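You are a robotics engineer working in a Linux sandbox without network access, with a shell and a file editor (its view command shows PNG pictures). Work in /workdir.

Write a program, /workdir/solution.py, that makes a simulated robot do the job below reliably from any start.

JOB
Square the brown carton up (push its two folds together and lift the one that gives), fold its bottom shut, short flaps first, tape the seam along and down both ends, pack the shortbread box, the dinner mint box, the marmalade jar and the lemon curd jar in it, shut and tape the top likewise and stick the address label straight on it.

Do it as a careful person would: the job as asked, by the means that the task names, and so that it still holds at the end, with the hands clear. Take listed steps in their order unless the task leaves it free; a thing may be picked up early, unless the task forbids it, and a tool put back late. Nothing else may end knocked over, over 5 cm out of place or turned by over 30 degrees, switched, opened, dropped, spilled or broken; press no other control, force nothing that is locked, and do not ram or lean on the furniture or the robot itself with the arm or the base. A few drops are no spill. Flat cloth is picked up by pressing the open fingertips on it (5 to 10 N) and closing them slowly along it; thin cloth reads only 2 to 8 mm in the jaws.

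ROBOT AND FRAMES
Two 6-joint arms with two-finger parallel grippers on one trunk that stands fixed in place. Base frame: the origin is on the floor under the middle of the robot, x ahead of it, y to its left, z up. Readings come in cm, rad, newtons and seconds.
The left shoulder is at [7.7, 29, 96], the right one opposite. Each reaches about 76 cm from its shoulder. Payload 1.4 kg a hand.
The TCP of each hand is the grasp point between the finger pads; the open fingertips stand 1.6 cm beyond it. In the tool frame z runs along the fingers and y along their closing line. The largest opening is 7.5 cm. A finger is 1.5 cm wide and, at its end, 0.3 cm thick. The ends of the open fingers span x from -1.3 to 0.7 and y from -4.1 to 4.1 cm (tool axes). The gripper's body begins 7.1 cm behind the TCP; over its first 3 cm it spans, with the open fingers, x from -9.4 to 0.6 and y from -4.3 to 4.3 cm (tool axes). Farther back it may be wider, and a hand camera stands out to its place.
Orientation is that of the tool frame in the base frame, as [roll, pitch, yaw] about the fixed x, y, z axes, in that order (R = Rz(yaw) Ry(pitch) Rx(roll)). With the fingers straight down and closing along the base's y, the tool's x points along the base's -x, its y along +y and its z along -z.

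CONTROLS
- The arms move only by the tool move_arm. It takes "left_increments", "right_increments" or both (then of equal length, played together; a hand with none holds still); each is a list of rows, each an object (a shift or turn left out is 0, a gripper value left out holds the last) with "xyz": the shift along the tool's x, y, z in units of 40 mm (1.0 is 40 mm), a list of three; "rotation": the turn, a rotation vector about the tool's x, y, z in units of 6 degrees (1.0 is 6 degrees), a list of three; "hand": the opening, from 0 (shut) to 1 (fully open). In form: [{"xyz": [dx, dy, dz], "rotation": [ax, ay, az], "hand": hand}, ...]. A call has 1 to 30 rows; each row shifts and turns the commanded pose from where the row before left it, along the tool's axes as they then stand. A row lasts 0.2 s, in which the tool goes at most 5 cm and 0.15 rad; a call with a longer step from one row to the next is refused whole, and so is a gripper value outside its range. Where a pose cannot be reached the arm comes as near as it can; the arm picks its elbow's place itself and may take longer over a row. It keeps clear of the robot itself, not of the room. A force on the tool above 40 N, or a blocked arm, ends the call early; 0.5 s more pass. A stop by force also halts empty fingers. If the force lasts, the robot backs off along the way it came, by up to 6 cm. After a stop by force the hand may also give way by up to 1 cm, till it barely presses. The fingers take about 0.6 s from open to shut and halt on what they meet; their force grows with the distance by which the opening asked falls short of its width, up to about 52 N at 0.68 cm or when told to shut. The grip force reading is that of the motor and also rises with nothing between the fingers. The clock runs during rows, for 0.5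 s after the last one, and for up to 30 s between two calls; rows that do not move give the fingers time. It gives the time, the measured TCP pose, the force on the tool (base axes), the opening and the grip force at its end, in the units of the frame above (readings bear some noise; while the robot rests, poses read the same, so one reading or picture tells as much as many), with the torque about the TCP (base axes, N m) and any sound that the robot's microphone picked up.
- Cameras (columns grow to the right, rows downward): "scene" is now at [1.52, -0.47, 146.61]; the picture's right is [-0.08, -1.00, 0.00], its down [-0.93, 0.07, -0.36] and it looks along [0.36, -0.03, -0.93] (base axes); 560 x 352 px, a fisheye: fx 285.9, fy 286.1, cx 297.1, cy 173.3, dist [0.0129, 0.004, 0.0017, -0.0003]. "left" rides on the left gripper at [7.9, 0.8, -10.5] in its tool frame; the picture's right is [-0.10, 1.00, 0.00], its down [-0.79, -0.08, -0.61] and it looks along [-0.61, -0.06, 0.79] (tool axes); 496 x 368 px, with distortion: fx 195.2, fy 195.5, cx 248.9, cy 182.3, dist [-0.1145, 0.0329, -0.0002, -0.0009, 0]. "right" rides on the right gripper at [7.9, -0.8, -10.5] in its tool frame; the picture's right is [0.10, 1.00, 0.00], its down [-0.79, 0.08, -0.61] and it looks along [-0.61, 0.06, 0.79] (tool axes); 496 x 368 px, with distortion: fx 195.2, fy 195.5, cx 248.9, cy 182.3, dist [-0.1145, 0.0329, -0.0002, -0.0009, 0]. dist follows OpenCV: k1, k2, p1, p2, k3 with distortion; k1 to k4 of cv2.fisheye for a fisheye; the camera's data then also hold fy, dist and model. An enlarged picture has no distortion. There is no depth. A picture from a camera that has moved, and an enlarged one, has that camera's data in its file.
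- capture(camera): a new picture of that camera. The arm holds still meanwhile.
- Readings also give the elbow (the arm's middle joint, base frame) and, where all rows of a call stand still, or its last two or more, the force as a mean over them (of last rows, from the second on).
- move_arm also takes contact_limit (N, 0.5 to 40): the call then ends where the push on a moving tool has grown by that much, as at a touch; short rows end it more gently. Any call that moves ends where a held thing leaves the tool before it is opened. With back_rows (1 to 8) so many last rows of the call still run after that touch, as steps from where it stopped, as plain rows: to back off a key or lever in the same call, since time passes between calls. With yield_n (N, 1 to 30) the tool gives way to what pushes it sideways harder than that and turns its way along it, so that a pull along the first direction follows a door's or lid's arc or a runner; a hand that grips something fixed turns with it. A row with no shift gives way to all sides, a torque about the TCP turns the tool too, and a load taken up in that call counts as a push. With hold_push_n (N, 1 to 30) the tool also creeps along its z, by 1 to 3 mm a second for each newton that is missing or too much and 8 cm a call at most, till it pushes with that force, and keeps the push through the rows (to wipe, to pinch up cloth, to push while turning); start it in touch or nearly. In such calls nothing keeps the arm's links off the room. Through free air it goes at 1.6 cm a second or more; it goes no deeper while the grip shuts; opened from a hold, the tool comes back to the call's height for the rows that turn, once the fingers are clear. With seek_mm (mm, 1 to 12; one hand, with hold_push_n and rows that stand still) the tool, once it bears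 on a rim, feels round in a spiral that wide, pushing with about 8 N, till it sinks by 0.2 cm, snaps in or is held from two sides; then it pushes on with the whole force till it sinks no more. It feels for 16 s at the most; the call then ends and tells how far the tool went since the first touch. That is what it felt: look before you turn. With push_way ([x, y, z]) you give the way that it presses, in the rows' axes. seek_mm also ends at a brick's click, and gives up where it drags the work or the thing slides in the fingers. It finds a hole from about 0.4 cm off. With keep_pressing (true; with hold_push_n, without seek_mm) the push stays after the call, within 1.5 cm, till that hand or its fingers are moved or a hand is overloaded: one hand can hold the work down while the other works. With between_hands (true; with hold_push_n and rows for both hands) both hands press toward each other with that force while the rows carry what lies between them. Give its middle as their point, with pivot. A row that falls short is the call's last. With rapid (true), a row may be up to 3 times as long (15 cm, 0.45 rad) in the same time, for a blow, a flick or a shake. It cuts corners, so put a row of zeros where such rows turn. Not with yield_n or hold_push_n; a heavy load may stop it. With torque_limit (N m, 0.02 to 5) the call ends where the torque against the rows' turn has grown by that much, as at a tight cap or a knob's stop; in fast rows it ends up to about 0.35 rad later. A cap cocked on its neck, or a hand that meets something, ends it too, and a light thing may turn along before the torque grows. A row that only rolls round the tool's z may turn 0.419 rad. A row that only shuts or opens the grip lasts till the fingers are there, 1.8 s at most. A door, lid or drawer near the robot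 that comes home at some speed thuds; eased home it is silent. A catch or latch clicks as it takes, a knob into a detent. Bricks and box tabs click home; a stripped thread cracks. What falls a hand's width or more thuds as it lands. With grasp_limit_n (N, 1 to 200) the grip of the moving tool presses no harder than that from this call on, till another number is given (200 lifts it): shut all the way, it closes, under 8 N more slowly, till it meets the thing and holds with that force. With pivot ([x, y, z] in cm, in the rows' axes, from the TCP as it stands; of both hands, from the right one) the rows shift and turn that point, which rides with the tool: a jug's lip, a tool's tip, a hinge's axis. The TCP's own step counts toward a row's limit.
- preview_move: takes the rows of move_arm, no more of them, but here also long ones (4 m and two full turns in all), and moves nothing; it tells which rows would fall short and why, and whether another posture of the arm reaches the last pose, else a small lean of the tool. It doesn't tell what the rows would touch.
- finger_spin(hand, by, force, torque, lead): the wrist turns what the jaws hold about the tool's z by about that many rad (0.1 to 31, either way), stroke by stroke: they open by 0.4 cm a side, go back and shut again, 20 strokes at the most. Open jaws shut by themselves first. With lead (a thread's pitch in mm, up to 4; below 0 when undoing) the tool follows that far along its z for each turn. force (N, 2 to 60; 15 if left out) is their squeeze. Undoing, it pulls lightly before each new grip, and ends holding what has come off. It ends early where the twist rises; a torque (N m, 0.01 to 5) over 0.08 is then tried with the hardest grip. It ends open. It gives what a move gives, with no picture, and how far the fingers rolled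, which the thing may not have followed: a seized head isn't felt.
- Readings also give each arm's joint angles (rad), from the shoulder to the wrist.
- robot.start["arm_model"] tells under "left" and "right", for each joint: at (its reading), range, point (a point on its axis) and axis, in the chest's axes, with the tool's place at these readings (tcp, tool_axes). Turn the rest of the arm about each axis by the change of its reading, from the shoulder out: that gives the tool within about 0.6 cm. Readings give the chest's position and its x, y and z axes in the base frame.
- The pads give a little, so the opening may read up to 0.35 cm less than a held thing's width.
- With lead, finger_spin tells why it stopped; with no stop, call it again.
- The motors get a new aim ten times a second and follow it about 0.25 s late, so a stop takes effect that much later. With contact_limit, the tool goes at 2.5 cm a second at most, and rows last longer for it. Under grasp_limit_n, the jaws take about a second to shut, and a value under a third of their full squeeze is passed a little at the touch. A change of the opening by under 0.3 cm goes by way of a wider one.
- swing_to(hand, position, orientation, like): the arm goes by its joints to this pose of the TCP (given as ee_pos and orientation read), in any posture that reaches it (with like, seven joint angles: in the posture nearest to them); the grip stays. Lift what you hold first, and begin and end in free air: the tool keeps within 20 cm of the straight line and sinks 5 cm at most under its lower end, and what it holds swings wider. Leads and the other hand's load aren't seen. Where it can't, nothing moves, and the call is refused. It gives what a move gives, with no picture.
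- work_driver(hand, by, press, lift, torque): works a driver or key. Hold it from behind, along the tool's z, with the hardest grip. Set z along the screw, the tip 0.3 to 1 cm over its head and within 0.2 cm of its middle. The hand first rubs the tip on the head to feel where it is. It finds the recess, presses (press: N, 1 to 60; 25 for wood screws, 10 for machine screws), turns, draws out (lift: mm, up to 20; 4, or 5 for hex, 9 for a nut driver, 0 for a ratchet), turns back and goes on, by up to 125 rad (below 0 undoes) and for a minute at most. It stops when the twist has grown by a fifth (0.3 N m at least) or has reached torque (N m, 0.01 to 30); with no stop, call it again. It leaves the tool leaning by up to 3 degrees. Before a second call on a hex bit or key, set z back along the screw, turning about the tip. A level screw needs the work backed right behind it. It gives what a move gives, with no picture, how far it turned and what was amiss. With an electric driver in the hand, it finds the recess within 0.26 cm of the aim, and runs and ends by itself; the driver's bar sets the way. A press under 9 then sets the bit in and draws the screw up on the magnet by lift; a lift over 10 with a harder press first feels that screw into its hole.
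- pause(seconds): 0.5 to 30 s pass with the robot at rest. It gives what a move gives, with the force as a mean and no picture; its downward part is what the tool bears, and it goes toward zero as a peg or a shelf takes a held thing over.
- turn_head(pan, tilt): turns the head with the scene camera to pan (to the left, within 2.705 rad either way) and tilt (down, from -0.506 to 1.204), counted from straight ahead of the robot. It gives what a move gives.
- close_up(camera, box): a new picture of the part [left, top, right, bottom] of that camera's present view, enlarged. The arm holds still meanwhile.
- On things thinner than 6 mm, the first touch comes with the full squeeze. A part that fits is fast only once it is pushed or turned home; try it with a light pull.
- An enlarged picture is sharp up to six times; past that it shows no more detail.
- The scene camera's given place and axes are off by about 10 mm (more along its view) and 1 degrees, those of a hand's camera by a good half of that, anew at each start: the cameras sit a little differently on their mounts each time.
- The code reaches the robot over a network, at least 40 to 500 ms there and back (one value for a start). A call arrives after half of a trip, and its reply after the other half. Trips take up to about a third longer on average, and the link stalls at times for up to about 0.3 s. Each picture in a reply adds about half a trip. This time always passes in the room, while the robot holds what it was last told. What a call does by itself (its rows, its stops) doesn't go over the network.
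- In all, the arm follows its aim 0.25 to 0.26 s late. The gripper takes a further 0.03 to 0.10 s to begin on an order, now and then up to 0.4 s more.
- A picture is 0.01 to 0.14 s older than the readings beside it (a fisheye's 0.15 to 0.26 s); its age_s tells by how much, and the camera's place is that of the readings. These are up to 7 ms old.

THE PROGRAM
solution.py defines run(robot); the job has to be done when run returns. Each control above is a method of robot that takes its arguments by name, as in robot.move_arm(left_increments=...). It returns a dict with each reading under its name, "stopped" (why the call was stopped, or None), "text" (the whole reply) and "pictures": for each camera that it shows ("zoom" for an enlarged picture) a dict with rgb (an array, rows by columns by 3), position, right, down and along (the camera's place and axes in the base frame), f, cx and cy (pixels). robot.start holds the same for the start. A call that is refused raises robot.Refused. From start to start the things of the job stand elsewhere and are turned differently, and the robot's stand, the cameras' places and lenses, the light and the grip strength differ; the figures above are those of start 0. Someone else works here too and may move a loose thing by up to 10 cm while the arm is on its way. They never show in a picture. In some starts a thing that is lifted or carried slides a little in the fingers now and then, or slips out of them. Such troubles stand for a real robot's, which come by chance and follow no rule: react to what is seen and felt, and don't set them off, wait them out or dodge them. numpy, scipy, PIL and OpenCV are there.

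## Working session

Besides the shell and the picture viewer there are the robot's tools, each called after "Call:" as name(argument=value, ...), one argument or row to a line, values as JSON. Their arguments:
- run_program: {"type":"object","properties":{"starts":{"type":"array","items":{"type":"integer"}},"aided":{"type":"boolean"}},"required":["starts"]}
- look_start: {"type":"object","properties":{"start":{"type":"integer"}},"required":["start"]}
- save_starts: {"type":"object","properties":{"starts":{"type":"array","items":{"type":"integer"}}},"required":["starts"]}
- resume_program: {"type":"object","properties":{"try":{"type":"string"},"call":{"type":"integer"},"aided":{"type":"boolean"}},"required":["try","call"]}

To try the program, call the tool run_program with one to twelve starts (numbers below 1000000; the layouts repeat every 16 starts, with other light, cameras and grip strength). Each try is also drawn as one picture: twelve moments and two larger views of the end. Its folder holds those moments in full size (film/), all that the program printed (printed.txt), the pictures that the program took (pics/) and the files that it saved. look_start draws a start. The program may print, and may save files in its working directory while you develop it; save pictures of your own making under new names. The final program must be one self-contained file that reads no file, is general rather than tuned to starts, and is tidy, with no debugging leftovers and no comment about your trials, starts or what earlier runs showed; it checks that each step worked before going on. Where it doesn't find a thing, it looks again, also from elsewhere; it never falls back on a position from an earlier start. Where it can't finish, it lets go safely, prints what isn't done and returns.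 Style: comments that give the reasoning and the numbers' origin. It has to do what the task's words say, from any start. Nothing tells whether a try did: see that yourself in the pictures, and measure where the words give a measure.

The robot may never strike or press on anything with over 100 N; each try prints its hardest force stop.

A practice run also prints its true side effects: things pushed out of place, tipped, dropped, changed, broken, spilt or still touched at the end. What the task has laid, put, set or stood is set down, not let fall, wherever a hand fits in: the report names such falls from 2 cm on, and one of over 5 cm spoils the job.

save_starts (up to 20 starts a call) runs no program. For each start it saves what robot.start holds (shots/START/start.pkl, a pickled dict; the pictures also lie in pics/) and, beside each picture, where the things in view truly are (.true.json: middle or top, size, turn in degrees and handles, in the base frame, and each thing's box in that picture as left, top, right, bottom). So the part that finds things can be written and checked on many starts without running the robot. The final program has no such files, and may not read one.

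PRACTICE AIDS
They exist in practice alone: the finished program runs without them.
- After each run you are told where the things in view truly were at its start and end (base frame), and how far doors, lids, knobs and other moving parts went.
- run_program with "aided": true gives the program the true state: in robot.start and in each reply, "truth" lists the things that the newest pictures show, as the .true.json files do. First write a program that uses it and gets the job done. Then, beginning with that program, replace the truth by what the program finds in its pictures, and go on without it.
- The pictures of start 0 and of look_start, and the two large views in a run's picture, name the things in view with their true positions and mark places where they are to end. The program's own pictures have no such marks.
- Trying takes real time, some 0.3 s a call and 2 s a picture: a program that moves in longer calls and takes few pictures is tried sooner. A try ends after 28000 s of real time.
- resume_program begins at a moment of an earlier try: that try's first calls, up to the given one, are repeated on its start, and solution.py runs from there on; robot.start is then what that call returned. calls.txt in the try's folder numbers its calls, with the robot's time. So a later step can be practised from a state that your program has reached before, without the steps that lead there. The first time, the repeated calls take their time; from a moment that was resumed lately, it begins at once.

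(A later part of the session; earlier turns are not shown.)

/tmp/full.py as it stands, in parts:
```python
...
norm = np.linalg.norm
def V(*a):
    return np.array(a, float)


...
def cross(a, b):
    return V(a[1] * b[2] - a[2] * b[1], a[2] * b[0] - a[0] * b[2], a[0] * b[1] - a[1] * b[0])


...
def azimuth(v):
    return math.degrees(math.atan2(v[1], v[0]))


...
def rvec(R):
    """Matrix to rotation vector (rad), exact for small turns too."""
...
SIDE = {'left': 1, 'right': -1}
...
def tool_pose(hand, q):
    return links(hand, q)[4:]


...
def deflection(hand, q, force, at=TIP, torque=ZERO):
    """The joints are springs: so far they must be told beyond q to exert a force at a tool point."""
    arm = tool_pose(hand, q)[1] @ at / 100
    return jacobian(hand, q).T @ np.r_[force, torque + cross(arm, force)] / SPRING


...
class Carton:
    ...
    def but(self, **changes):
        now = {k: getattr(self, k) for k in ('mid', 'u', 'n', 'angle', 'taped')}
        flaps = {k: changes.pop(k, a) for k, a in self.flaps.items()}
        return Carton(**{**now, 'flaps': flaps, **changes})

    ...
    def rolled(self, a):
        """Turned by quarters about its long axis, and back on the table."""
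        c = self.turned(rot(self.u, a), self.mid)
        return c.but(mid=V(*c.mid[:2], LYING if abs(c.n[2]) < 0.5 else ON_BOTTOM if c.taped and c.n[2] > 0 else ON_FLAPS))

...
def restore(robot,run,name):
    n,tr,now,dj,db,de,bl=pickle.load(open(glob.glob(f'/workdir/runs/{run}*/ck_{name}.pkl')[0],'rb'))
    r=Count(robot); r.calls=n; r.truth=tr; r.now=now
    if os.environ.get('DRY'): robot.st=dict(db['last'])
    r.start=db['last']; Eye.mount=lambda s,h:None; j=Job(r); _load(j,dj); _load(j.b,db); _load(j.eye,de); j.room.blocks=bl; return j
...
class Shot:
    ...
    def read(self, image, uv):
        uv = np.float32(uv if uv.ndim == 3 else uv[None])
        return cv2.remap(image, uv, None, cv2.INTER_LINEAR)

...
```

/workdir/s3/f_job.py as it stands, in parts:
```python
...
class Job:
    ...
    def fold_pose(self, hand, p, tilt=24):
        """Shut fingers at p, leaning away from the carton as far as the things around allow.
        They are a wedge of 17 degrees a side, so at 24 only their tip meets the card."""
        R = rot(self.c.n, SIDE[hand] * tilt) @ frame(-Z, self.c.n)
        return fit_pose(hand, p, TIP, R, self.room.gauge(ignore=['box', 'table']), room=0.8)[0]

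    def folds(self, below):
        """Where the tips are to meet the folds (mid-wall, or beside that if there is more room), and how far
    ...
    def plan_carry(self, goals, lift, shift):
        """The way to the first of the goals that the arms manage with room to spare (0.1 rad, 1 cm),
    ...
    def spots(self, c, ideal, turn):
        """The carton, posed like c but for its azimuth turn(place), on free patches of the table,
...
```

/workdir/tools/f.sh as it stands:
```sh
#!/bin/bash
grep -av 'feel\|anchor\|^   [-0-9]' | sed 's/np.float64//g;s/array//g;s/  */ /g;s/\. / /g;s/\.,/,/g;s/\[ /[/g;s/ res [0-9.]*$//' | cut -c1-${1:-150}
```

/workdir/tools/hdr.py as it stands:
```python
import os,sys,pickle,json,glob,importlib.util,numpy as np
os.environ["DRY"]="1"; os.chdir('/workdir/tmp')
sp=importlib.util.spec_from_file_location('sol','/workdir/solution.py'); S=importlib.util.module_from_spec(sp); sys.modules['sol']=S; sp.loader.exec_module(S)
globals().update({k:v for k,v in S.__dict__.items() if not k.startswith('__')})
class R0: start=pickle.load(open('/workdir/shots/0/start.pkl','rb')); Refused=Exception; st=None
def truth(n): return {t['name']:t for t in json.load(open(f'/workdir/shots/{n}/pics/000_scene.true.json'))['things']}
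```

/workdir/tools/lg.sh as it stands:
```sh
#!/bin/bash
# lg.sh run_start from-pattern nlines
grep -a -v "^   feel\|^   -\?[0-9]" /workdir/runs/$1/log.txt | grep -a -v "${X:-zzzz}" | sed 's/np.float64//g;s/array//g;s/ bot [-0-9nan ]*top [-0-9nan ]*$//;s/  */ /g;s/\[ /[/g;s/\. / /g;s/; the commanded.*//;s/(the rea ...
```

```bash
cd /workdir; cat s3/dev.py s3/e_3dry.py; ls runs/071_start12 runs/071_start22
```

```text
# ---------------------------------------------------------------- dev only
import pickle, builtins, glob, time, os, json
np.set_printoptions(precision=1,suppress=True,linewidth=220,legacy='1.25')
_LOG=None; DRY=bool(os.environ.get('DRY'))
def note(*a):
    global _LOG
    if _LOG is None: _LOG=open('log.txt','w')
    builtins.print(*[round(x,2) if isinstance(x,float) else x for x in a],file=_LOG,flush=True)
class Count:
    def __init__(s,r): s._r=r; s.calls=0; s.start=r.start; s.Refused=r.Refused; s.truth={t['name']:t for t in r.start.get('truth',[])}; s.now=dict(s.truth); s.shots=[]
    def __getattr__(s,k):
        if k.startswith('_'): raise AttributeError(k)
        f=getattr(s._r,k)
        def g(**a):
            s.calls+=1; r=f(**a)
            if 'truth' in r: s.now={t['name']:t for t in r['truth']}; s.truth.update(s.now)
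            if r.get('stopped'): note('STOP',s.calls,r['stopped'][:80],[r[h+'_finger_gap'] for h in SIDE])
            if k=='move_arm' and max(norm(r[h+'_force']) for h in SIDE)>27: note('  force',s.calls,[V(*r[h+'_force']).round() for h in SIDE])
            if r.get('heard'): note('  heard',s.calls,r['heard'])
            for l in r.get('text','').split('\n')*(k!='preview_move'):
                if 'short by' in l or 'out of reach' in l: note('  !!',s.calls,l[:250])
            return r
        return g
def _dump(o): return {k:(('obj',type(x).__name__,_dump(x)) if type(x).__module__==__name__ and not isinstance(x,Count) and k!='b' else _plain(x)) for k,x in o.__dict__.items() if k not in('robot','b','room','eye','masks')}
def _plain(x): return x
def _load(o,d):
    for k,x in d.items():
        if isinstance(x,tuple) and len(x)==3 and isinstance(x[0],str) and x[0]=='obj': v=globals()[x[1]].__new__(globals()[x[1]]); _load(v,x[2]); x=v
        o.__dict__[k]=x
def save(j,name):
    r=j.b.robot; pickle.dump((r.calls,r.truth,r.now,_dump(j),_dump(j.b),_dump(j.eye),j.room.blocks),open(f'ck_{name}.pkl','wb')); note('== ckpt',name,'call',r.calls,'t',j.b.last['time'])
def restore(robot,run,name):
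    n,tr,now,dj,db,de,bl=pickle.load(open(glob.glob(f'/workdir/runs/{run}*/ck_{name}.pkl')[0],'rb'))
    r=Count(robot); r.calls=n; r.truth=tr; r.now=now
    if os.environ.get('DRY'): robot.st=dict(db['last'])
    r.start=db['last']; Eye.mount=lambda s,h:None; j=Job(r); _load(j,dj); _load(j.b,db); _load(j.eye,de); j.room.blocks=bl; return j
def state(b):
    t=b.robot.now; g=lambda k:t.get('brown carton '+k,{}).get('now',np.nan); c=t.get('brown carton',{})
    return f"| C{c.get('centre')} y{c.get('yaw')} t{c.get('tilt')} wall {g('left wall'):.0f} bot "+' '.join(f"{g(k+' bottom flap'):.0f}" for k in('left','right','front','back'))+' top '+' '.join(f"{g(k+' top flap'):.0f}" for k in('left','right','front','back'))
def whois(b,h,q,gap,**k):
    s=spheres(h,q,gap,b.load[h]); best=[]
    for n in b.room.blocks:
        if n.startswith(tuple(k.get('ignore',()))): continue
        r=Room(); r.blocks={n:b.room.blocks[n]}; d=r.gauge(k.get('touch',()))(s); best.append((round(d.min(),1),n,int(d.argmin())))
    o=OTHER[h]; t=spheres(o,k.get('other',b.joints(o)),b.gap(o),b.load[o]); d=norm(s[:,None,:3]-t[:,:3],axis=2)-t[:,3]-s[:,3:]
    best.append((round(d.min(),1),'arm',int(np.unravel_index(d.argmin(),d.shape)[0])))
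    return sorted(best,key=lambda x:x[0])[:2]
def dproject(c,P):
    d=np.atleast_2d(P)-c['position']; x,y,z=d@c['right'],d@c['down'],d@c['along']; k=c.get('dist')
    r=np.hypot(x,y)+1e-12; t=np.arctan2(r,z); s=t*(1+k[0]*t**2+k[1]*t**4+k[2]*t**6+k[3]*t**8)/r
    return np.column_stack([c['cx']+c['f']*x*s,c['cy']+c['fy']*y*s])[0]
if DRY:
    def expect(ok,why):
        if not ok: note('  (dry)',why)
    def pressing(h,q,*a,**k): return q
def flat_truth(T):
    w=T['brown carton inside']; n=-heading(w['yaw']+90); u=cross(n,Z); return Carton(V(*w['top'][:2],TABLE+.68)-4.5*n-8.5*u,u,n,2.)
def carton_truth(T,g):
    nm={'left':'brown carton left wall','right':'brown carton right wall','A':'brown carton','B':'brown carton back wall'}
    P={k:V(*T[n]['centre']) for k,n in nm.items() if n in T}
    a=T.get(nm['left'],T.get(nm['right'],{})).get('now',180-T.get(nm['B'],{}).get('now',90))
    def make(v): return g.turned(rot(Z,v[2]),g.mid+V(v[0],v[1],v[3])).but(angle=a if not g.taped else 90.)
    def f(v):
        c=make(v); W=[c.wall(k)[0]+c.out(k)*.17 for k in PANELS]
        return np.concatenate([min((w-p for w in (W[:2] if k in SIDE else W[2:])),key=norm) for k,p in P.items()]+[v*.003])
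    r=least_squares(f,np.zeros(4)); c=make(r.x); end='top' if g.taped else 'bottom'; c.flaps=dict(c.flaps)
    for k in PANELS:
        h=c.flap(k,0)[0]; cand=[t for n,t in T.items() if end+' flap' in n and norm(V(*t['pivot'])-h)<3]
        if cand: c.flaps[k]=cand[0]['now']
    return c,len(P),np.abs(r.fun).max()
def gun_truth(T,R0):
    t=T.get('red tape gun')
    if t is None or 'handles' not in t: return None
    c=V(*t['centre']); hd=V(*t['handles'][0])-c
    def f(v):
        R=rmat(v)@R0; e=heading(t['yaw']); hz=np.abs(R[2])@V(30.7,12.5,5.8)
        return np.r_[(R@V(-9.34,-1.7,0)-hd)/.05,(np.degrees(np.arccos(np.clip(R[2,2],-1,1)))-t['tilt'])/.3,cross(e,R[:,0])[2]/(.005*np.hypot(*R[:2,0])+1e-3),(hz-np.diff(t['foot_top_z']))/.1,v*.1]
    r=least_squares(f,np.zeros(3)); R=rmat(r.x)@R0
    return c-R@GUN_MIDDLE,R,np.abs(r.fun).max()

def keep(e,tag,shot):
    r=e.b.robot
    if not DRY: pickle.dump((shot.pic,r.now,{k:v for k,v in e.b.last.items() if k not in('pictures','truth')},e.room.blocks),open(f'shot_{r.calls:03d}_{tag}.pkl','wb'))
def told_carton(j,found):
    q,c=found; s=f'  see#{j.b.robot.calls} {q:.2f} {c.mid} {azimuth(c.u):.0f} n{c.n[2]:.0f} a{c.angle:.0f} {[round(x) for x in c.flaps.values()]}'
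    try:
        t=carton_truth(j.b.robot.now,c); s+=f' | err {c.mid-t[0].mid} {azimuth(c.u)-azimuth(t[0].u):.0f} a{t[0].angle:.0f} {[round(x) for x in t[0].flaps.values()]} res {t[2]:.1f}'
    except Exception: pass
    note(s)
TRUE={'gun':'red tape gun','label':'address label'}
def told_thing(j,name,found):
    q,o,R=found; t=j.b.robot.now.get(TRUE.get(name,name)); m=o+R@GUN_MIDDLE if name=='gun' else o
    e=m-V(*t['centre']) if t else None
    if q<.7 or e is None or norm(e)>.5: note('  thing',j.b.robot.calls,name,q,m,e,t and (t['yaw'],t.get('tilt')))
def told_gun(j,found):
    q,o,R=found; was=j.held('right'); t=None if DRY else gun_truth(j.b.robot.now,R)
    note('   gun',q,'moved',o-was[0],np.degrees(rvec(R@was[1].T)).round(),'err',t and o-t[0])
def told_roll(j,key,look):
    c=j.c; note('roll',j.b.robot.calls,np.array(key[:3]),(j.held('right')[0]-c.at())@np.column_stack([c.u,c.w,Z]))
def told_packed(j,name,hand):
    if DRY:
        c=j.c; j.packed=getattr(j,'packed',{}); j.packed[name]=(j.slot(name,hand)[0],c.axes,GOODS[name]); return
    j.b.robot.capture(camera=hand); t=j.b.robot.now.get(name); c=j.c
    note('packed',name,t and ((V(*t['centre'])-c.at())@np.column_stack([c.u,c.w,Z]),t.get('tilt')))
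def told_inside(j,hand,q,name):
    if getattr(j,'packed',None):
        r=Room(); r.blocks=j.packed; d=r.gauge()(spheres(hand,q,GOODS[name][1]+1.2)); note('inside',name,d.min(),d.argmin())

if DRY:
  class Eye(Eye):
    def __init__(s,b): s.b=b; s.room=b.room; s.view=None
    def overview(s): return None
    def calibrate(s):
        t=s.b.robot.truth; d=t.get('microwave timer dial',t.get('microwave power dial')); s.o=o=V(d['centre'][0]-58,d['centre'][1]-46.6,0); s.front=30+o[0]; s.side=-59+o[1]; s.furnish(V(s.front,s.side,TABLE-3))
    def flat_carton(s): return 1,flat_truth(s.b.robot.truth)
    def find(s,name,shot):
        t=s.b.robot.truth.get(TRUE.get(name,name)) or {'centre':s.o+V(51.4,-41.6,76.9),'yaw':10}; R=rot(Z,t['yaw']+90*(name=='label'))
        return 1,V(*t['centre'])-(name=='gun')*R@GUN_MIDDLE,R
    def confirm(s,name,o,R): return 1,o,R
    def below(s,name,o,R,h): return 1,o,R
    def held_gun(s,o,R): return 1,o,R
    def label(s,o,R,h=None): return 1,o,R
    def tape(s,c): return [1,1]
    def carton(s,g): return 1,g[0]
runs/071_start12:
calls.txt
ck_0.pkl
film
film.png
log.txt
pics
printed.txt
shot_003_all.pkl
shot_004_all.pkl
shot_005_zoom.pkl
shot_006_all.pkl
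shot_007_zoom.pkl
shot_008_zoom.pkl
shot_009_zoom.pkl
shot_010_zoom.pkl
shot_011_zoom.pkl
shot_012_zoom.pkl
shot_013_zoom.pkl
shot_014_zoom.pkl
shot_016_hand.pkl
shot_027_zoom.pkl
shot_050_zoom.pkl
shot_051_zoom.pkl
shot_052_zoom.pkl
shot_053_zoom.pkl
shot_054_zoom.pkl
shot_055_zoom.pkl
shot_056_zoom.pkl
shot_058_zoom.pkl
shot_081_zoom.pkl
shot_082_zoom.pkl
shot_083_zoom.pkl
shot_084_zoom.pkl
shot_085_zoom.pkl
shot_086_zoom.pkl
shot_087_zoom.pkl
shot_089_zoom.pkl
shot_113_zoom.pkl
shot_114_zoom.pkl
shot_115_zoom.pkl
shot_116_zoom.pkl
shot_117_zoom.pkl
shot_118_zoom.pkl
shot_119_zoom.pkl
shot_121_zoom.pkl
shot_144_zoom.pkl
shot_145_zoom.pkl
shot_146_zoom.pkl
shot_147_zoom.pkl
shot_148_zoom.pkl
shot_149_zoom.pkl
shot_150_zoom.pkl
shot_151_zoom.pkl
shot_153_hand.pkl
shot_164_zoom.pkl
shot_188_zoom.pkl
shot_189_zoom.pkl
shot_190_zoom.pkl
shot_191_zoom.pkl
shot_192_zoom.pkl
shot_193_zoom.pkl
shot_194_zoom.pkl
shot_196_zoom.pkl
shot_219_zoom.pkl
shot_220_zoom.pkl
shot_221_zoom.pkl
shot_222_zoom.pkl
shot_223_zoom.pkl
shot_224_zoom.pkl
shot_225_zoom.pkl
shot_227_zoom.pkl
shot_250_zoom.pkl
shot_251_zoom.pkl
shot_252_zoom.pkl
shot_253_zoom.pkl
shot_254_zoom.pkl
shot_255_zoom.pkl
shot_256_zoom.pkl
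shot_258_zoom.pkl
shot_281_zoom.pkl
shot_282_zoom.pkl
shot_283_zoom.pkl
shot_284_zoom.pkl
shot_285_zoom.pkl
shot_286_zoom.pkl
shot_287_zoom.pkl
shot_289_zoom.pkl
solution.py

runs/071_start22:
calls.txt
ck_0.pkl
ck_1.pkl
ck_10.pkl
ck_11.pkl
ck_12.pkl
ck_2.pkl
ck_3.pkl
ck_4.pkl
ck_5.pkl
ck_6.pkl
ck_7.pkl
ck_8.pkl
ck_9.pkl
film
film.png
log.txt
pics
printed.txt
shot_003_all.pkl
shot_004_all.pkl
shot_005_zoom.pkl
shot_006_zoom.pkl
shot_007_zoom.pkl
shot_008_zoom.pkl
shot_009_zoom.pkl
shot_010_zoom.pkl
shot_011_zoom.pkl
shot_012_zoom.pkl
shot_014_hand.pkl
shot_024_zoom.pkl
shot_026_hand.pkl
shot_037_zoom.pkl
shot_059_zoom.pkl
shot_061_zoom.pkl
shot_077_zoom.pkl
shot_080_zoom.pkl
shot_085_zoom.pkl
shot_086_zoom.pkl
shot_088_zoom.pkl
shot_091_zoom.pkl
shot_093_zoom.pkl
shot_097_zoom.pkl
shot_100_zoom.pkl
shot_108_zoom.pkl
shot_110_zoom.pkl
shot_115_zoom.pkl
shot_116_zoom.pkl
shot_118_zoom.pkl
shot_123_zoom.pkl
shot_128_zoom.pkl
shot_130_zoom.pkl
shot_135_zoom.pkl
shot_138_zoom.pkl
shot_140_zoom.pkl
shot_142_zoom.pkl
shot_146_zoom.pkl
shot_149_zoom.pkl
shot_157_zoom.pkl
shot_166_zoom.pkl
shot_171_zoom.pkl
shot_172_zoom.pkl
shot_175_zoom.pkl
shot_180_zoom.pkl
shot_182_zoom.pkl
shot_187_zoom.pkl
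shot_188_zoom.pkl
shot_189_zoom.pkl
shot_191_all.pkl
shot_192_zoom.pkl
shot_193_zoom.pkl
shot_195_hand.pkl
shot_205_zoom.pkl
shot_207_hand.pkl
shot_218_zoom.pkl
shot_219_zoom.pkl
shot_220_zoom.pkl
shot_222_hand.pkl
shot_232_zoom.pkl
shot_234_hand.pkl
shot_245_zoom.pkl
shot_246_zoom.pkl
shot_248_hand.pkl
shot_259_zoom.pkl
shot_260_zoom.pkl
shot_261_zoom.pkl
shot_263_hand.pkl
shot_273_zoom.pkl
shot_275_hand.pkl
shot_286_zoom.pkl
shot_288_zoom.pkl
shot_291_zoom.pkl
shot_293_zoom.pkl
shot_297_zoom.pkl
shot_301_zoom.pkl
shot_308_zoom.pkl
shot_310_zoom.pkl
shot_315_zoom.pkl
shot_316_zoom.pkl
shot_318_zoom.pkl
shot_323_zoom.pkl
shot_326_zoom.pkl
shot_328_zoom.pkl
shot_330_zoom.pkl
shot_334_zoom.pkl
shot_337_zoom.pkl
shot_345_zoom.pkl
shot_354_zoom.pkl
shot_359_zoom.pkl
shot_360_zoom.pkl
shot_361_zoom.pkl
shot_362_all.pkl
shot_363_zoom.pkl
shot_365_zoom.pkl
shot_372_zoom.pkl
shot_373_zoom.pkl
shot_374_all.pkl
shot_375_zoom.pkl
shot_376_zoom.pkl
shot_377_zoom.pkl
shot_378_all.pkl
shot_379_zoom.pkl
shot_381_zoom.pkl
shot_383_zoom.pkl
shot_384_all.pkl
shot_385_zoom.pkl
shot_393_zoom.pkl
shot_394_zoom.pkl
shot_395_all.pkl
shot_396_zoom.pkl
shot_399_hand.pkl
shot_402_hand.pkl
shot_404_zoom.pkl
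shot_405_zoom.pkl
shot_406_all.pkl
shot_407_zoom.pkl
shot_409_hand.pkl
shot_412_hand.pkl
shot_415_zoom.pkl
shot_417_zoom.pkl
shot_418_all.pkl
shot_419_zoom.pkl
shot_421_hand.pkl
shot_424_hand.pkl
solution.py
```

```bash
cd /workdir; cat > tmp/lag.py <<'E'
exec(open('/workdir/tools/hdr.py').read())
import builtins
for run in ['071_start12','071_start21','067_start9','071_start13','071_start14','071_start15','071_start16','071_start17','071_start22','067_start10','067_start11','067_start4']:
    j=restore(R0(),run,0); c=j.c
    _,push,ends=j.folds(0)
    out=[]
    for h in SIDE:
        q=j.fold_pose(h,ends[h]+c.u*push)
        d=deflection(h,q,-SIDE[h]*c.u*26)
        p,R=tool_pose(h,q); p2,R2=tool_pose(h,q+d)
        out.append(f"{h[0]} {np.round(ends[h][:2])} d{np.round(d,2).tolist()} lag {norm(p2-p):.1f} ang {np.degrees(norm(rvec(R2@R.T))):.0f}")
    nb=open(f'/workdir/runs/{run}/printed.txt').read().count('again: stopped')
    builtins.print(run[4:],nb,f'az{azimuth(c.u):.0f}',out[0],'|',out[1].split('] lag')[1])
E
python3 tmp/lag.py; grep -a "STOP\|beside\|nearer" runs/071_start21/log.txt | cut -c1-150 | head -14;  grep -a "STOP\|beside\|nearer" runs/067_start9/log.txt | cut -c1-150 | head -5
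```

```text
start12 8 az72 l [53. -7.] d[0.18, -0.02, -0.02, -0.13, -0.39, 0.1] lag 17.3 ang 29 |  12.6 ang 28
start21 4 az72 l [47. -2.] d[0.16, -0.01, -0.02, -0.12, -0.41, 0.1] lag 14.9 ang 26 |  11.3 ang 28
start9 2 az101 l [43.  9.] d[0.11, -0.03, -0.06, -0.3, -0.34, 0.1] lag 14.0 ang 29 |  14.2 ang 29
start13 0 az90 l [40.  7.] d[0.11, -0.03, -0.05, -0.25, -0.38, 0.11] lag 13.6 ang 29 |  12.1 ang 28
start14 0 az91 l [41.  9.] d[0.11, -0.06, -0.07, -0.23, 0.13, 0.07] lag 10.1 ang 27 |  11.8 ang 27
start15 0 az82 l [45. -1.] d[0.14, -0.02, -0.04, -0.21, -0.38, 0.1] lag 14.3 ang 27 |  12.5 ang 29
start16 1 az90 l [47. 12.] d[0.13, -0.01, -0.02, -0.13, -0.41, 0.1] lag 13.0 ang 26 |  12.8 ang 26
start17 1 az102 l [28.  9.] d[0.06, -0.05, -0.1, -0.41, -0.3, 0.11] lag 15.8 ang 35 |  12.4 ang 31
start22 1 az90 l [41. 12.] d[0.11, -0.02, -0.04, -0.17, -0.41, 0.11] lag 12.3 ang 27 |  11.6 ang 27
start10 1 az83 l [44. -0.] d[0.13, -0.03, -0.04, -0.23, -0.38, 0.1] lag 14.3 ang 27 |  12.5 ang 30
start11 1 az87 l [35.  2.] d[0.1, -0.03, -0.06, -0.29, -0.35, 0.1] lag 13.4 ang 29 |  12.3 ang 32
start4 1 az91 l [29.  8.] d[0.07, -0.03, -0.07, -0.3, -0.34, 0.1] lag 12.8 ang 29 |  11.5 ang 31
beside 0.4 0.0 [array([-0.6, -4.1, -9.1]), array([ 1.3,  3.9, -9.1])]
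STOP 42 stopped in row 7 (left hand): the arm was blocked (hand on something outside); t [0.0, 0.0]
beside 0.39 0.32 [array([-0.7, -4.1, -9.1]), array([ 1.3,  3.9, -9.1])]
STOP 74 stopped in row 7 (left hand): the arm was blocked (hand on something outside); t [0.0, 0.0]
beside 0.39 0.29 [array([-0.7, -4. , -9.1]), array([ 1.4,  3.8, -9.1])]
STOP 106 stopped in row 7 (left hand): the arm was blocked (hand on something outside); t [0.0, 0.0]
beside 0.39 0.23 [array([-0.7, -4. , -9.1]), array([ 1.4,  3.8, -9.1])]
STOP 138 stopped in row 17 (left hand): the arm was blocked (hand on something outside);  [0.0, 0.0]
beside 0.39 0.42 [array([-0.7, -4.1, -9.1]), array([ 1.5,  3.8, -9.1])]
nearer 1.93 -0.05
beside 0.35 0.0 [array([-0.5, -3.3, -9.4]), array([ 1.4,  3.8, -9.1])]
beside 0.39 0.0 [array([ 0.7, -4. , -9.1]), array([-0.3,  3.9, -9.2])]
STOP 42 stopped in row 17 (left hand): the arm was blocked; the commanded pose is now th [0.0, 0.0]
beside 0.38 0.42 [array([ 0.8, -4. , -9.1]), array([-0.3,  3.9, -9.2])]
nearer 1.78 -0.05
STOP 76 stopped in row 13 (left hand): the force on the tool passed its limit at 40 N (t [0.0, 0.0]
```

```bash
cd /workdir; for r in 071_start17 071_start16 071_start22 067_start10 067_start11 067_start4; do grep -a "Trying again: stopped" runs/$r/printed.txt | cut -c1-130; done; grep -a "blocked" runs/*/printed.txt | cut -d: -f1 | uniq -c; W=200 tools/lg.sh 071_start12 squeeze 6;  W=200 tools/lg.sh 071_start17 squeeze 9; sed -n 38,44p runs/071_start12/calls.txt | cut -c1-300
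```

```text
Trying again: stopped in row 5 (left hand): the held thing left the tool; the commanded pose is now the measured one
Trying again: stopped in row 3 (left hand): the held thing left the tool; the commanded pose is now the measured one
Trying again: stopped in row 2 (right hand): the force on the tool passed its limit at 40 N (the readings are from after the stop)
Trying again: stopped in row 15 (left hand): the force on the tool passed its limit at 43 N (the readings are from after the stop)
Trying again: stopped in row 12 (left hand): the force on the tool passed its limit at 48 N (the readings are from after the stop)
Trying again: stopped in row 11 (left hand): the force on the tool passed its limit at 51 N (the readings are from after the stop)
      1 runs/029_start0/printed.txt
      3 runs/061_start5/printed.txt
      1 runs/067_start9/printed.txt
      9 runs/071_start12/printed.txt
      4 runs/071_start21/printed.txt
squeeze {'left': ([0 , 0 , -0.9]), 'right': ([0 , 0 , 0.4])} -0.62
(2, 5) [-0.2 -0.4 0.1] [-12.9 -38.8 0.6] [([-2., 6., 0.]), ([-1., -3., 1.])] | C[49.3, -18.1, 74.2] y-109.0 t0 wall 2
STOP 43 stopped in row 8 (left hand): the arm was blocked
AGAIN <lambda> stopped in row 8 (left hand): the arm was blocked
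anchor right [0 0 0.] {'left'}
anchor left [0 0.1 -0.1] set()
 see#50 0.90 [46.4 -25.5 74.4] 73 n0 a2 [2, 2, -3, 6] | err [-0 -0.1 -0.3] 0 a2 [2, 0, 0, 0] res 0.0
squeeze {'left': ([0 , 0 , 0.3]), 'right': ([0 , 0 , 0.6])} 0.96
(2, 5) [0.1 0.1 0 ] [8.8 -40.4 0.8] [([-2., 6., 2.]), ([-1., -3., 0.])] | C[29.6, -2.4, 74.2] y-78.0 t0 wall 2
(2, 26) [0.2 -0.4 0.3] [8.6 -39.7 0.9] [([-4., 22., -4.]), ([6., -22., -1.])] | C[29.5, -2.3, 74.2] y-78.0 t0 wall 2
(14, 26) [0.2 -0.5 0.4] [8.2 -39.3 4.6] [([-5., 23., 0.]), ([5., -22., 4.])] | C[29.4, -2.4, 74.2] y-79.0 t0 wall 15
(38, 5) [-0.1 0.4 0.2] [8.6 -38.1 10 ] [([0., 5., -0.]), ([2., -6., -0.])] | C[29.5, -2.0, 75.4] y-77.0 t6 wall 20
nearer 0.78 -0.05
(3, -3) [0.1 0.8 -0.1] [9.5 -42.1 0.7] [([2., -3., 0.]), ([-2., 2., -1.])] | C[29.6, -2.3, 74.2] y-78.0 t0 wall 3
AGAIN <lambda> the fold did not give
 see#78 0.90 [31.4 -10.7 74.6] 103 n0 a2 [0, 1, 3, 0] | err [0 -0.1 -0.3] 1 a3 [0, 1, 0, 0] res 0.0
beside 0.39 0.0 [([0.8, -4 , -9.1]), ([-0.9, 4 , -9.1])]
38 47.8 s move_arm
39 48.6 s move_arm
40 49.4 s move_arm
41 50.2 s move_arm
42 51.4 s move_arm
43 54.1 s move_arm
44 57.1 s pause
```

```bash
cd /workdir; for r in 071_start17 071_start13 071_start14 071_start15 071_start16 071_start21 071_start22; do echo $r; grep -a "^(14, \|^(38, 5\|^(83, \|^nearer" runs/$r/log.txt | sed 's/np.float64//g;s/array//g;s/  */ /g;s/\. / /g;s/\.,/,/g;s/\[ /[/g;s/ bot .*//;s/| C\[[^]]*\]//' | cut -c1-130; done
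```

```text
071_start17
(14, 26) [0.2 -0.5 0.4] [8.2 -39.3 4.6] [([-5, 23, 0.]), ([5, -22, 4.])]  y-79.0 t0 wall 15
(38, 5) [-0.1 0.4 0.2] [8.6 -38.1 10 ] [([0, 5, -0.]), ([2, -6, -0.])]  y-77.0 t6 wall 20
nearer 0.78 -0.05
(14, 26) [0.3 -0.4 0.3] [8.8 -39.1 4.4] [([-5, 22, -2.]), ([5, -23, 4.])]  y-78.0 t0 wall 16
(38, 5) [-0.1 0.4 0 ] [9.5 -37.7 10 ] [([-1, 5, -0.]), ([-1, -6, -1.])]  y-76.0 t5 wall 23
nearer 0.85 0.11
(14, 28) [0.2 -0.5 0.3] [9.6 -38.6 4.7] [([-7, 25, -2.]), ([7, -26, 5.])]  y-77.0 t0 wall 17
(38, 5) [-0 0.2 -0 ] [9.9 -37.7 9.6] [([-2, 4, -0.]), ([1, -8, -0.])]  y-76.0 t4 wall 24
nearer 0.92 0.27
(14, 23) [0.1 -0.4 0.2] [9.7 -38.9 4.4] [([-4, 20, -2.]), ([5, -21, 4.])]  y-77.0 t0 wall 15
(38, 5) [-0 0.1 -0 ] [9.9 -37.6 9.7] [([-1, 5, -1.]), ([3, -7, -0.])]  y-77.0 t3 wall 25
nearer 1.15 0.43
(83, 3) [0.3 0.8 0.2] [9.4 -25.6 17.3] [([1, 4, -2.]), ([4, -5, 6.])]  y-74.0 t1 wall 77
071_start13
(14, 26) [-0.1 -0.8 0.5] [0.1 -40.5 3.7] [([-1, 24, -0.]), ([-1, -24, 1.])]  y-91.0 t4 wall 2
(38, 5) [0 0.2 0.2] [0.4 -39.7 9.7] [([-0, 6, 0.]), ([1, -9, 0.])]  y-90.0 t13 wall 2
nearer 0.14 -0.05
(14, 26) [-0 -0.8 0.4] [-0.5 -40.3 4 ] [([-2, 24, -1.]), ([-0, -24, 2.])]  y-92.0 t0 wall 13
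(38, 5) [0 -0.1 0.1] [-0.5 -38.2 9.9] [([1, 3, 2.]), ([-0, -4, 0.])]  y-92.0 t0 wall 34
nearer 1.78 0.11
(83, 3) [-0.1 0.3 0.2] [-0 -26.4 17.1] [([1, 2, -4.]), ([1, -3, 3.])]  y-91.0 t1 wall 83
071_start14
(14, 26) [0.1 -1.2 0.5] [1.2 -40 3.8] [([-1, 24, -2.]), ([1, -24, 1.])]  y-89.0 t0 wall 14
(38, 5) [-0.1 -0.1 0.1] [1.3 -39 9.9] [([-0, 6, -1.]), ([0, -7, 0.])]  y-89.0 t8 wall 15
nearer 0.49 -0.05
(14, 26) [-0 -1.1 0.4] [1.1 -39.8 4.1] [([-2, 23, -1.]), ([1, -23, 3.])]  y-89.0 t0 wall 13
(38, 5) [-0.1 -0.2 0.2] [1.1 -37.8 9.8] [([1, 4, -2.]), ([1, -5, -1.])]  y-89.0 t0 wall 34
nearer 1.81 0.11
(83, 3) [-0.2 -0 0.3] [1.2 -26.2 17.3] [([0, 3, -3.]), ([1, -2, 4.])]  y-88.0 t1 wall 81
071_start15
(14, 26) [-0.1 -1.6 0.6] [-5.2 -39.6 3.9] [([5, 23, -0.]), ([-3, -25, 2.])]  y-98.0 t2 wall 14
(38, 5) [-0.2 -0.5 0.1] [-4.8 -37.4 9.9] [([-4, 6, 2.]), ([1, -5, 0.])]  y-97.0 t1 wall 36
nearer 1.74 -0.05
(83, 3) [-0.1 -0.3 0.4] [-3.2 -25.7 17 ] [([-0, 3, -2.]), ([-1, -1, 4.])]  y-97.0 t2 wall 86
071_start16
(14, 26) [-0 -1.4 0.4] [0.2 -39.7 3.9] [([-1, 24, -1.]), ([-0, -24, 2.])]  y-90.0 t1 wall 13
(38, 5) [0.1 -0.4 0.2] [-0 -37.8 9.7] [([4, 4, -2.]), ([-0, -5, 0.])]  y-90.0 t1 wall 34
nearer 1.7 -0.05
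(83, 3) [0.1 -0.1 0.3] [0.1 -25.9 17.1] [([1, 4, -2.]), ([-2, -2, 2.])]  y-90.0 t1 wall 84
071_start21
(14, 23) [-0.2 -1.1 0.6] [-14.9 -37.5 4 ] [([3, 22, -1.]), ([-8, -20, 2.])]  y-111.0 t1 wall 14
(38, 5) [0.1 -0.2 0.1] [-13.6 -35.5 10 ] [([-1, 4, -2.]), ([-2, -4, -0.])]  y-110.0 t0 wall 35
nearer 1.93 -0.05
(83, 3) [0 0.1 0.3] [-9.3 -24.7 17.1] [([0, 3, -2.]), ([-2, -4, 6.])]  y-110.0 t1 wall 82
071_start22
(14, 26) [-0.1 -1.1 0.3] [0.1 -39.9 4.1] [([1, 24, -2.]), ([0, -23, 3.])]  y-89.0 t1 wall 13
(38, 5) [-0.1 -0.4 0.1] [0.3 -37.9 9.8] [([2, 4, -2.]), ([-1, -5, -0.])]  y-89.0 t1 wall 35
nearer 1.69 -0.05
(83, 3) [-0.3 -0.1 0.3] [0.2 -26.1 17.2] [([-0, 3, -3.]), ([-1, -2, 3.])]  y-89.0 t2 wall 85
```

```bash
cd /workdir; X="preview\|anchor\|thing\|^(" W=170 tools/lg.sh 071_start17 "ckpt 1" 42
```

```text
== ckpt 1 call 185 t 247.7
carry [34 0 82.7] 83 0.09 [0, 7.5]
 approach 0.95 0.35
clamped [([-1.1, 11 , 0.4]), ([0.8, -11.5, -0.6])] | C[31.7, -8.7, 77.0] y-80.0 t12 wall 56
carried [([0.5, 9.6, 1 ]), ([-1.9, -11.3, -0.2])] | C[34.1, 1.2, 77.4] y-88.0 t16 wall 50
 see#191 0.95 [34 -0.6 82.1] 89 n0 a70 [2, 2, 1, 2] | err [0.1 0 -0.2] -0 a70 [1, 1, 0, 2] res 0.0
carry [34 0 87.6] 87 0.11 [0, 7.5]
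 approach 0.94 0.01
clamped [([0.3, 12.1, 0.1]), ([0.6, -12.6, -0.3])] | C[34.3, 1.8, 74.2] y-88.0 t0 wall 70
carried [([0.4, 10.4, 0.4]), ([-0.1, -11.1, 0.2])] | C[23.0, 1.6, 87.6] y-67.0 t90 wall 57
 see#199 0.82 [31.5 -0.1 87.3] 112 n1 a60 [2, 0, 0, -1] | err [0.1 -0.1 -0.3] -0 a60 [1, 1, 0, -1] res 0.0
carry [36 -8 87.3] 90 0.18 [0, 7.5]
 approach 0.86 0.13
clamped [([-3.8, 10.9, 0.2]), ([5 , -11.2, -0.6])] | C[21.8, -3.7, 87.6] y-62.0 t90 wall 79
carried [([-0 , 9.9, 0.8]), ([-0.6, -10.8, -0.4])] | C[21.3, -5.8, 87.6] y-65.0 t90 wall 61
 see#205 0.91 [30 -6.3 87.3] 116 n1 a61 [2, 1, 0, -1] | err [-0 -0.1 -0.3] 0 a61 [1, 1, 0, -1] res 0.1
carry [36 -8 87.3] 90 0.18 [0, 7.5]
 approach 0.92 0.03
clamped [([-4.4, 10.6, 1.3]), ([5.9, -11.4, -0.4])] | C[21.7, -10.5, 87.6] y-64.0 t90 wall 85
carried [([-1.1, 10.5, 0.7]), ([0 , -11.4, -0.3])] | C[21.7, -7.6, 87.6] y-65.0 t90 wall 60
 see#211 0.91 [30.2 -8.1 87.3] 116 n1 a60 [2, -1, -1, 0] | err [-0.1 -0 -0.3] 0 a61 [1, 1, 0, 0] res 0.1
carry [36 -8 87.3] 90 0.18 [0, 7.5]
 approach 0.91 0.08
clamped [([-4.3, 10.5, 1.3]), ([5.9, -11.5, -0.4])] | C[21.8, -12.3, 87.6] y-63.0 t90 wall 83
carried [([-1.2, 10.3, 0.6]), ([0 , -11.5, -0.3])] | C[21.7, -7.3, 87.6] y-64.0 t90 wall 58
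 see#217 0.92 [30.2 -8.1 87.3] 115 n1 a59 [2, -1, -1, 0] | err [-0.2 -0 -0.3] 0 a60 [1, 1, 0, 0] res 0.0
carry [36 -8 87.3] 90 0.18 [0, 7.5]
 approach 0.94 0.04
clamped [([-4.2, 10.5, 1.4]), ([5.8, -11.6, -0.4])] | C[21.7, -12.3, 87.6] y-64.0 t90 wall 83
carried [([-1.2, 10.4, 0.7]), ([0.1, -11.4, -0.3])] | C[21.7, -7.4, 87.6] y-64.0 t90 wall 59
 see#223 0.91 [30.2 -8 87.3] 116 n1 a59 [2, -1, -1, 0] | err [-0.1 -0 -0.3] 1 a60 [1, 1, 0, 0] res 0.0
carry [36 -8 87.3] 90 0.18 [0, 7.5]
 approach 0.93 0.06
clamped [([-4.3, 10.4, 1.4]), ([5.9, -11.6, -0.4])] | C[21.8, -12.2, 87.6] y-63.0 t90 wall 82
carried [([-1.1, 10.4, 0.6]), ([-0 , -11.4, -0.3])] | C[21.8, -7.4, 87.6] y-64.0 t90 wall 59
 see#229 0.92 [30.3 -8.1 87.3] 116 n1 a59 [2, -1, -1, 0] | err [-0.1 -0.1 -0.3] 1 a60 [1, 1, 0, 0] res 0.0
AGAIN stand_up the carton would not stand up square
 see#233 0.92 [30.3 -8.1 87.3] 116 n1 a59 [2, -1, -1, 0] | err [-0.2 -0.1 -0.3] 1 a60 [2, 1, 0, 0] res 0.0
carry [38 -8 87.3] 90 0.18 [0, 7.5]
 approach 0.93 0.02
clamped [([-4.6, 10.3, 1.3]), ([6 , -11.5, -0.4])] | C[21.9, -12.4, 87.6] y-62.0 t90 wall 82
carried [([-0.5, 9.5, 0.9]), ([-0.5, -11.3, -0.6])] | C[23.3, -8.1, 87.6] y-63.0 t90 wall 62
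 see#247 0.91 [31.8 -8.2 87.3] 117 n1 a62 [2, -1, -1, 0] | err [-0.2 -0.1 -0.3] 0 a62 [1, 1, -1, 0] res 0.0
```

```bash
cd /workdir; for r in 071_start17 071_start13 071_start14 071_start15 071_start16 071_start21 071_start22 067_start9 067_start10 067_start11 067_start4; do echo -n "$r: "; awk '/== ckpt 2/{exit} /see#/{last=$0} /== ckpt 1 /{on=1; print last} on' runs/$r/log.txt | grep -a "see#\|^carry\|^clamped\|^carried" | head -13 | sed -E 's/.*see#.*\| err.* a([0-9]+) .*/=\1/; s/^carry.*(\[[0-9., ]*\])$/\1/; s/^(clamped|carried).* t([0-9]+) wall ([0-9]+).*/\3(t\2)/' | tr '\n' ' '; echo; done
```

```text
071_start17: =89 [0, 7.5] 56(t12) 50(t16) =70 [0, 7.5] 70(t0) 57(t90) =60 [0, 7.5] 79(t90) 61(t90) =61 
071_start13: =89 [7.5, 0] 88(t0) 59(t90) =60 [7.5, 0] 95(t90) 94(t90) =94 
071_start14: =90 [7.5, 0] 88(t0) 65(t90) =60 [7.5, 0] 94(t90) 93(t90) =93 
071_start15: =91 [7.5, 0] 90(t0) 87(t90) =86 
071_start16: =88 [7.5, 0] 90(t0) 111(t90) =101 [7.5, 0] 90(t89) 96(t90) =96 
071_start21: =89 [7.5, 0] 89(t0) 92(t90) =92 
071_start22: =90 [7.5, 0] clamped [array([-0.4, 12.1, -0.1]), array([  0.1, -12.2,  -0.5])] | CNone yNone tNone wall 88 bot 0 -0 0 0 top 1 -0 nan 0 carried [array([ 0.9, 12. ,  0.5]), array([ -0.4, -12.4,  -0.1])] | CNone yNone tNone wall 89 bot 0 -0 0 0 top 1 -0 0 nan =89 
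067_start9: =88 [7.5, 0] 88(t0) 86(t90) =86 
067_start10: =87 [7.5, 0] 89(t0) 91(t90) =91 
067_start11: =88 [7.5, 0] 85(t0) 70(t90) =62 [7.5, 0] 95(t90) 98(t90) =97 
067_start4: =88 [7.5, 0] 80(t0) 42(t23) =72 [7.5, 0] 72(t0) 54(t90) =59 [7.5, 0] 94(t90) 93(t90) =93 
```

```bash
cd /workdir; ls runs/071_start17/film; ls runs/071_start17/pics | sed -n '1,200p' | tr '\n' ' ' | cut -c1-1500; tail -1 runs/071_start17/calls.txt; sed -n '186,206p' runs/071_start17/calls.txt | tr '\n' ';'
```

```text
00_0s.png
01_16s.png
02_38s.png
03_76s.png
04_100s.png
05_127s.png
06_163s.png
07_205s.png
08_255s.png
09_354s.png
10_439s.png
11_522s.png
000_left.json 000_left.png 000_right.json 000_right.png 000_scene.json 000_scene.png 003_scene.json 003_scene.png 004_scene.json 004_scene.png 005_zoom.json 005_zoom.png 006_zoom.json 006_zoom.png 007_zoom.json 007_zoom.png 008_zoom.json 008_zoom.png 009_zoom.json 009_zoom.png 010_zoom.json 010_zoom.png 011_zoom.json 011_zoom.png 012_zoom.json 012_zoom.png 015_left.json 015_left.png 025_zoom.json 025_zoom.png 026_zoom.json 026_zoom.png 028_zoom.json 028_zoom.png 029_zoom.json 029_zoom.png 030_zoom.json 030_zoom.png 031_zoom.json 031_zoom.png 032_zoom.json 032_zoom.png 033_zoom.json 033_zoom.png 035_left.json 035_left.png 048_zoom.json 048_zoom.png 051_left.json 051_left.png 066_zoom.json 066_zoom.png 095_zoom.json 095_zoom.png 096_zoom.json 096_zoom.png 097_zoom.json 097_zoom.png 098_zoom.json 098_zoom.png 099_zoom.json 099_zoom.png 100_zoom.json 100_zoom.png 101_zoom.json 101_zoom.png 104_zoom.json 104_zoom.png 131_zoom.json 131_zoom.png 132_zoom.json 132_zoom.png 133_zoom.json 133_zoom.png 134_zoom.json 134_zoom.png 135_zoom.json 135_zoom.png 136_zoom.json 136_zoom.png 137_zoom.json 137_zoom.png 140_zoom.json 140_zoom.png 166_zoom.json 166_zoom.png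 167_zoom.json 167_zoom.png 168_zoom.json 168_zoom.png 169_zoom.json 169_zoom.png 170_zoom.json 170_zoom.png 171_zoom.json 171_zoom.png 172_zoom.json 172_zoom.png 175_zoom.json 175_zoom.png 197_zoom.json 197_zoom.png 199_zoom.json 199_zoom.png 216_zoom.json 216_zoom.png 219_zoom.json 219_zoom.png 223_zoom.json 223_zoom.png 227_zoo
330 522.1 s move_arm
186 254.5 s move_arm;187 254.6 s close_up;188 256.6 s move_arm;189 259.0 s move_arm;190 260.9 s move_arm;191 261.0 s close_up;192 272.6 s move_arm;193 274.3 s move_arm;194 274.4 s close_up;195 276.6 s move_arm;196 282.8 s move_arm;197 283.9 s move_arm;198 285.6 s move_arm;199 285.7 s close_up;200 292.8 s move_arm;201 292.9 s close_up;202 295.5 s move_arm;203 297.5 s move_arm;204 299.3 s move_arm;205 299.5 s close_up;206 303.7 s move_arm;
```

View /workdir/runs/071_start17/film.png

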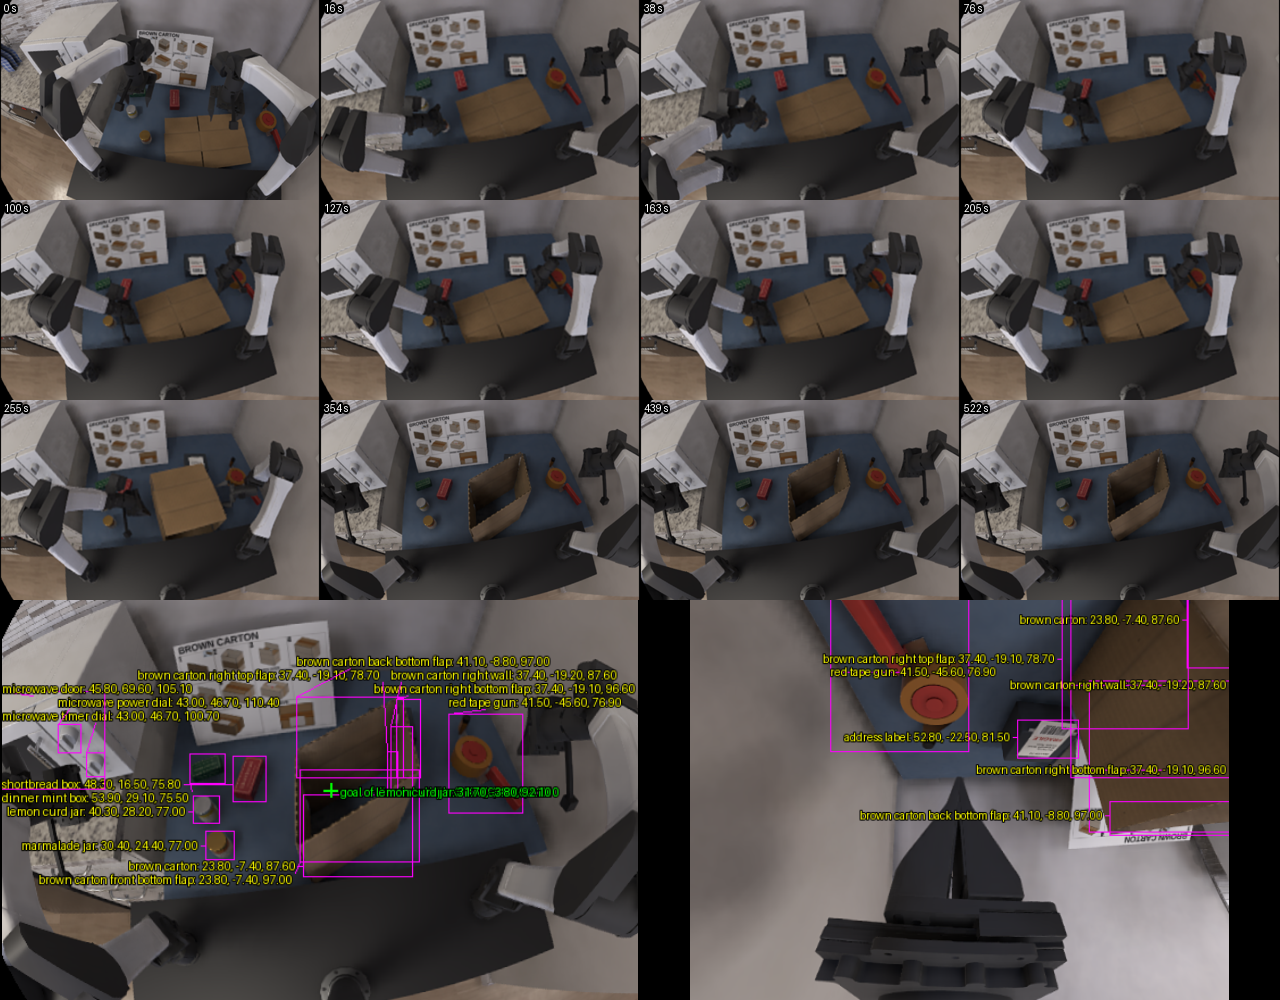

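```bash
cd /workdir; cat > tmp/acr.py <<'E'
exec(open('/workdir/tools/hdr.py').read())
import builtins
S.note=lambda *a:None
for run in ['071_start17','071_start13','071_start14','067_start11','067_start4','071_start16','071_start15','071_start21','071_start22','067_start9','067_start10']:
    j=restore(R0(),run,1); c=j.c.but(angle=90).rolled(90 if j.c.n @ cross(Z, j.c.u) > -0.7 else -90)
    goals=j.spots(c,V(38,-8),lambda place: np.clip(azimuth(j.c.u), 83, 87))
    try: keys,gaps,q=j.plan_carry(goals,2.0,-.8*Z)
    except Failed as e: builtins.print(run,e); continue
    out=[]
    for h in SIDE:
        R=[tool_pose(h,k)[1] for k in q[h]]
        tl=[round(np.degrees(np.arcsin(abs(r[:,2]@k.u)))) for r,k in zip(R,keys)]
        out.append(f"{h[0]}{gaps[h]} across {abs(R[0][:,1]@keys[0].w):.2f} tilt {tl[0]},{tl[len(tl)//2]},{tl[-1]} xu {R[0][:,0]@keys[0].u*-SIDE[h]:.1f}")
    builtins.print(run[4:],j.c.mid[:2].round(),round(azimuth(j.c.u)),keys[-1].mid[:2],round(azimuth(keys[-1].u)),*out)
E
python3 tmp/acr.py
```

```text
071_start17 the arms cannot move the carton to any free place
start13 [ 42. -15.] 86 [38. -8.] 86 l7.5 across 0.87 tilt 65,72,72 xu -0.4 r0 across 0.64 tilt 40,40,40 xu 0.0
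start14 [ 42. -12.] 90 [40. -8.] 87 l7.5 across 0.82 tilt 65,72,65 xu -0.4 r0 across 0.64 tilt 40,39,40 xu -0.0
start11 [ 32. -21.] 84 [ 42. -10.] 84 l7.5 across 0.77 tilt 65,72,72 xu -0.4 r0 across 0.64 tilt 40,40,40 xu 0.0
start4 [ 30. -14.] 92 [40. -4.] 87 l0 across 0.64 tilt 40,41,40 xu -0.0 r7.5 across 0.77 tilt 56,63,72 xu 0.6
start16 [47. -8.] 88 [40. -8.] 87 l7.5 across 0.91 tilt 65,72,72 xu -0.4 r0 across 0.64 tilt 40,40,40 xu -0.0
start15 [ 42. -23.] 83 [ 38. -12.] 83 l7.5 across 0.91 tilt 65,72,72 xu -0.4 r0 across 0.64 tilt 40,40,40 xu -0.0
start21 [ 36. -22.] 70 [ 38. -10.] 83 l7.5 across 0.94 tilt 80,72,72 xu -0.2 r0 across 0.64 tilt 40,43,40 xu 0.0
start22 [ 43. -10.] 90 [38. -8.] 87 l7.5 across 0.82 tilt 65,72,65 xu -0.4 r0 across 0.64 tilt 40,39,40 xu -0.0
start9 [ 48. -12.] 92 [40. -8.] 87 l7.5 across 0.87 tilt 65,72,65 xu -0.4 r0 across 0.64 tilt 40,39,40 xu 0.0
start10 [ 42. -23.] 74 [38. -8.] 83 l7.5 across 0.97 tilt 72,72,72 xu -0.3 r0 across 0.64 tilt 40,42,40 xu -0.0
```

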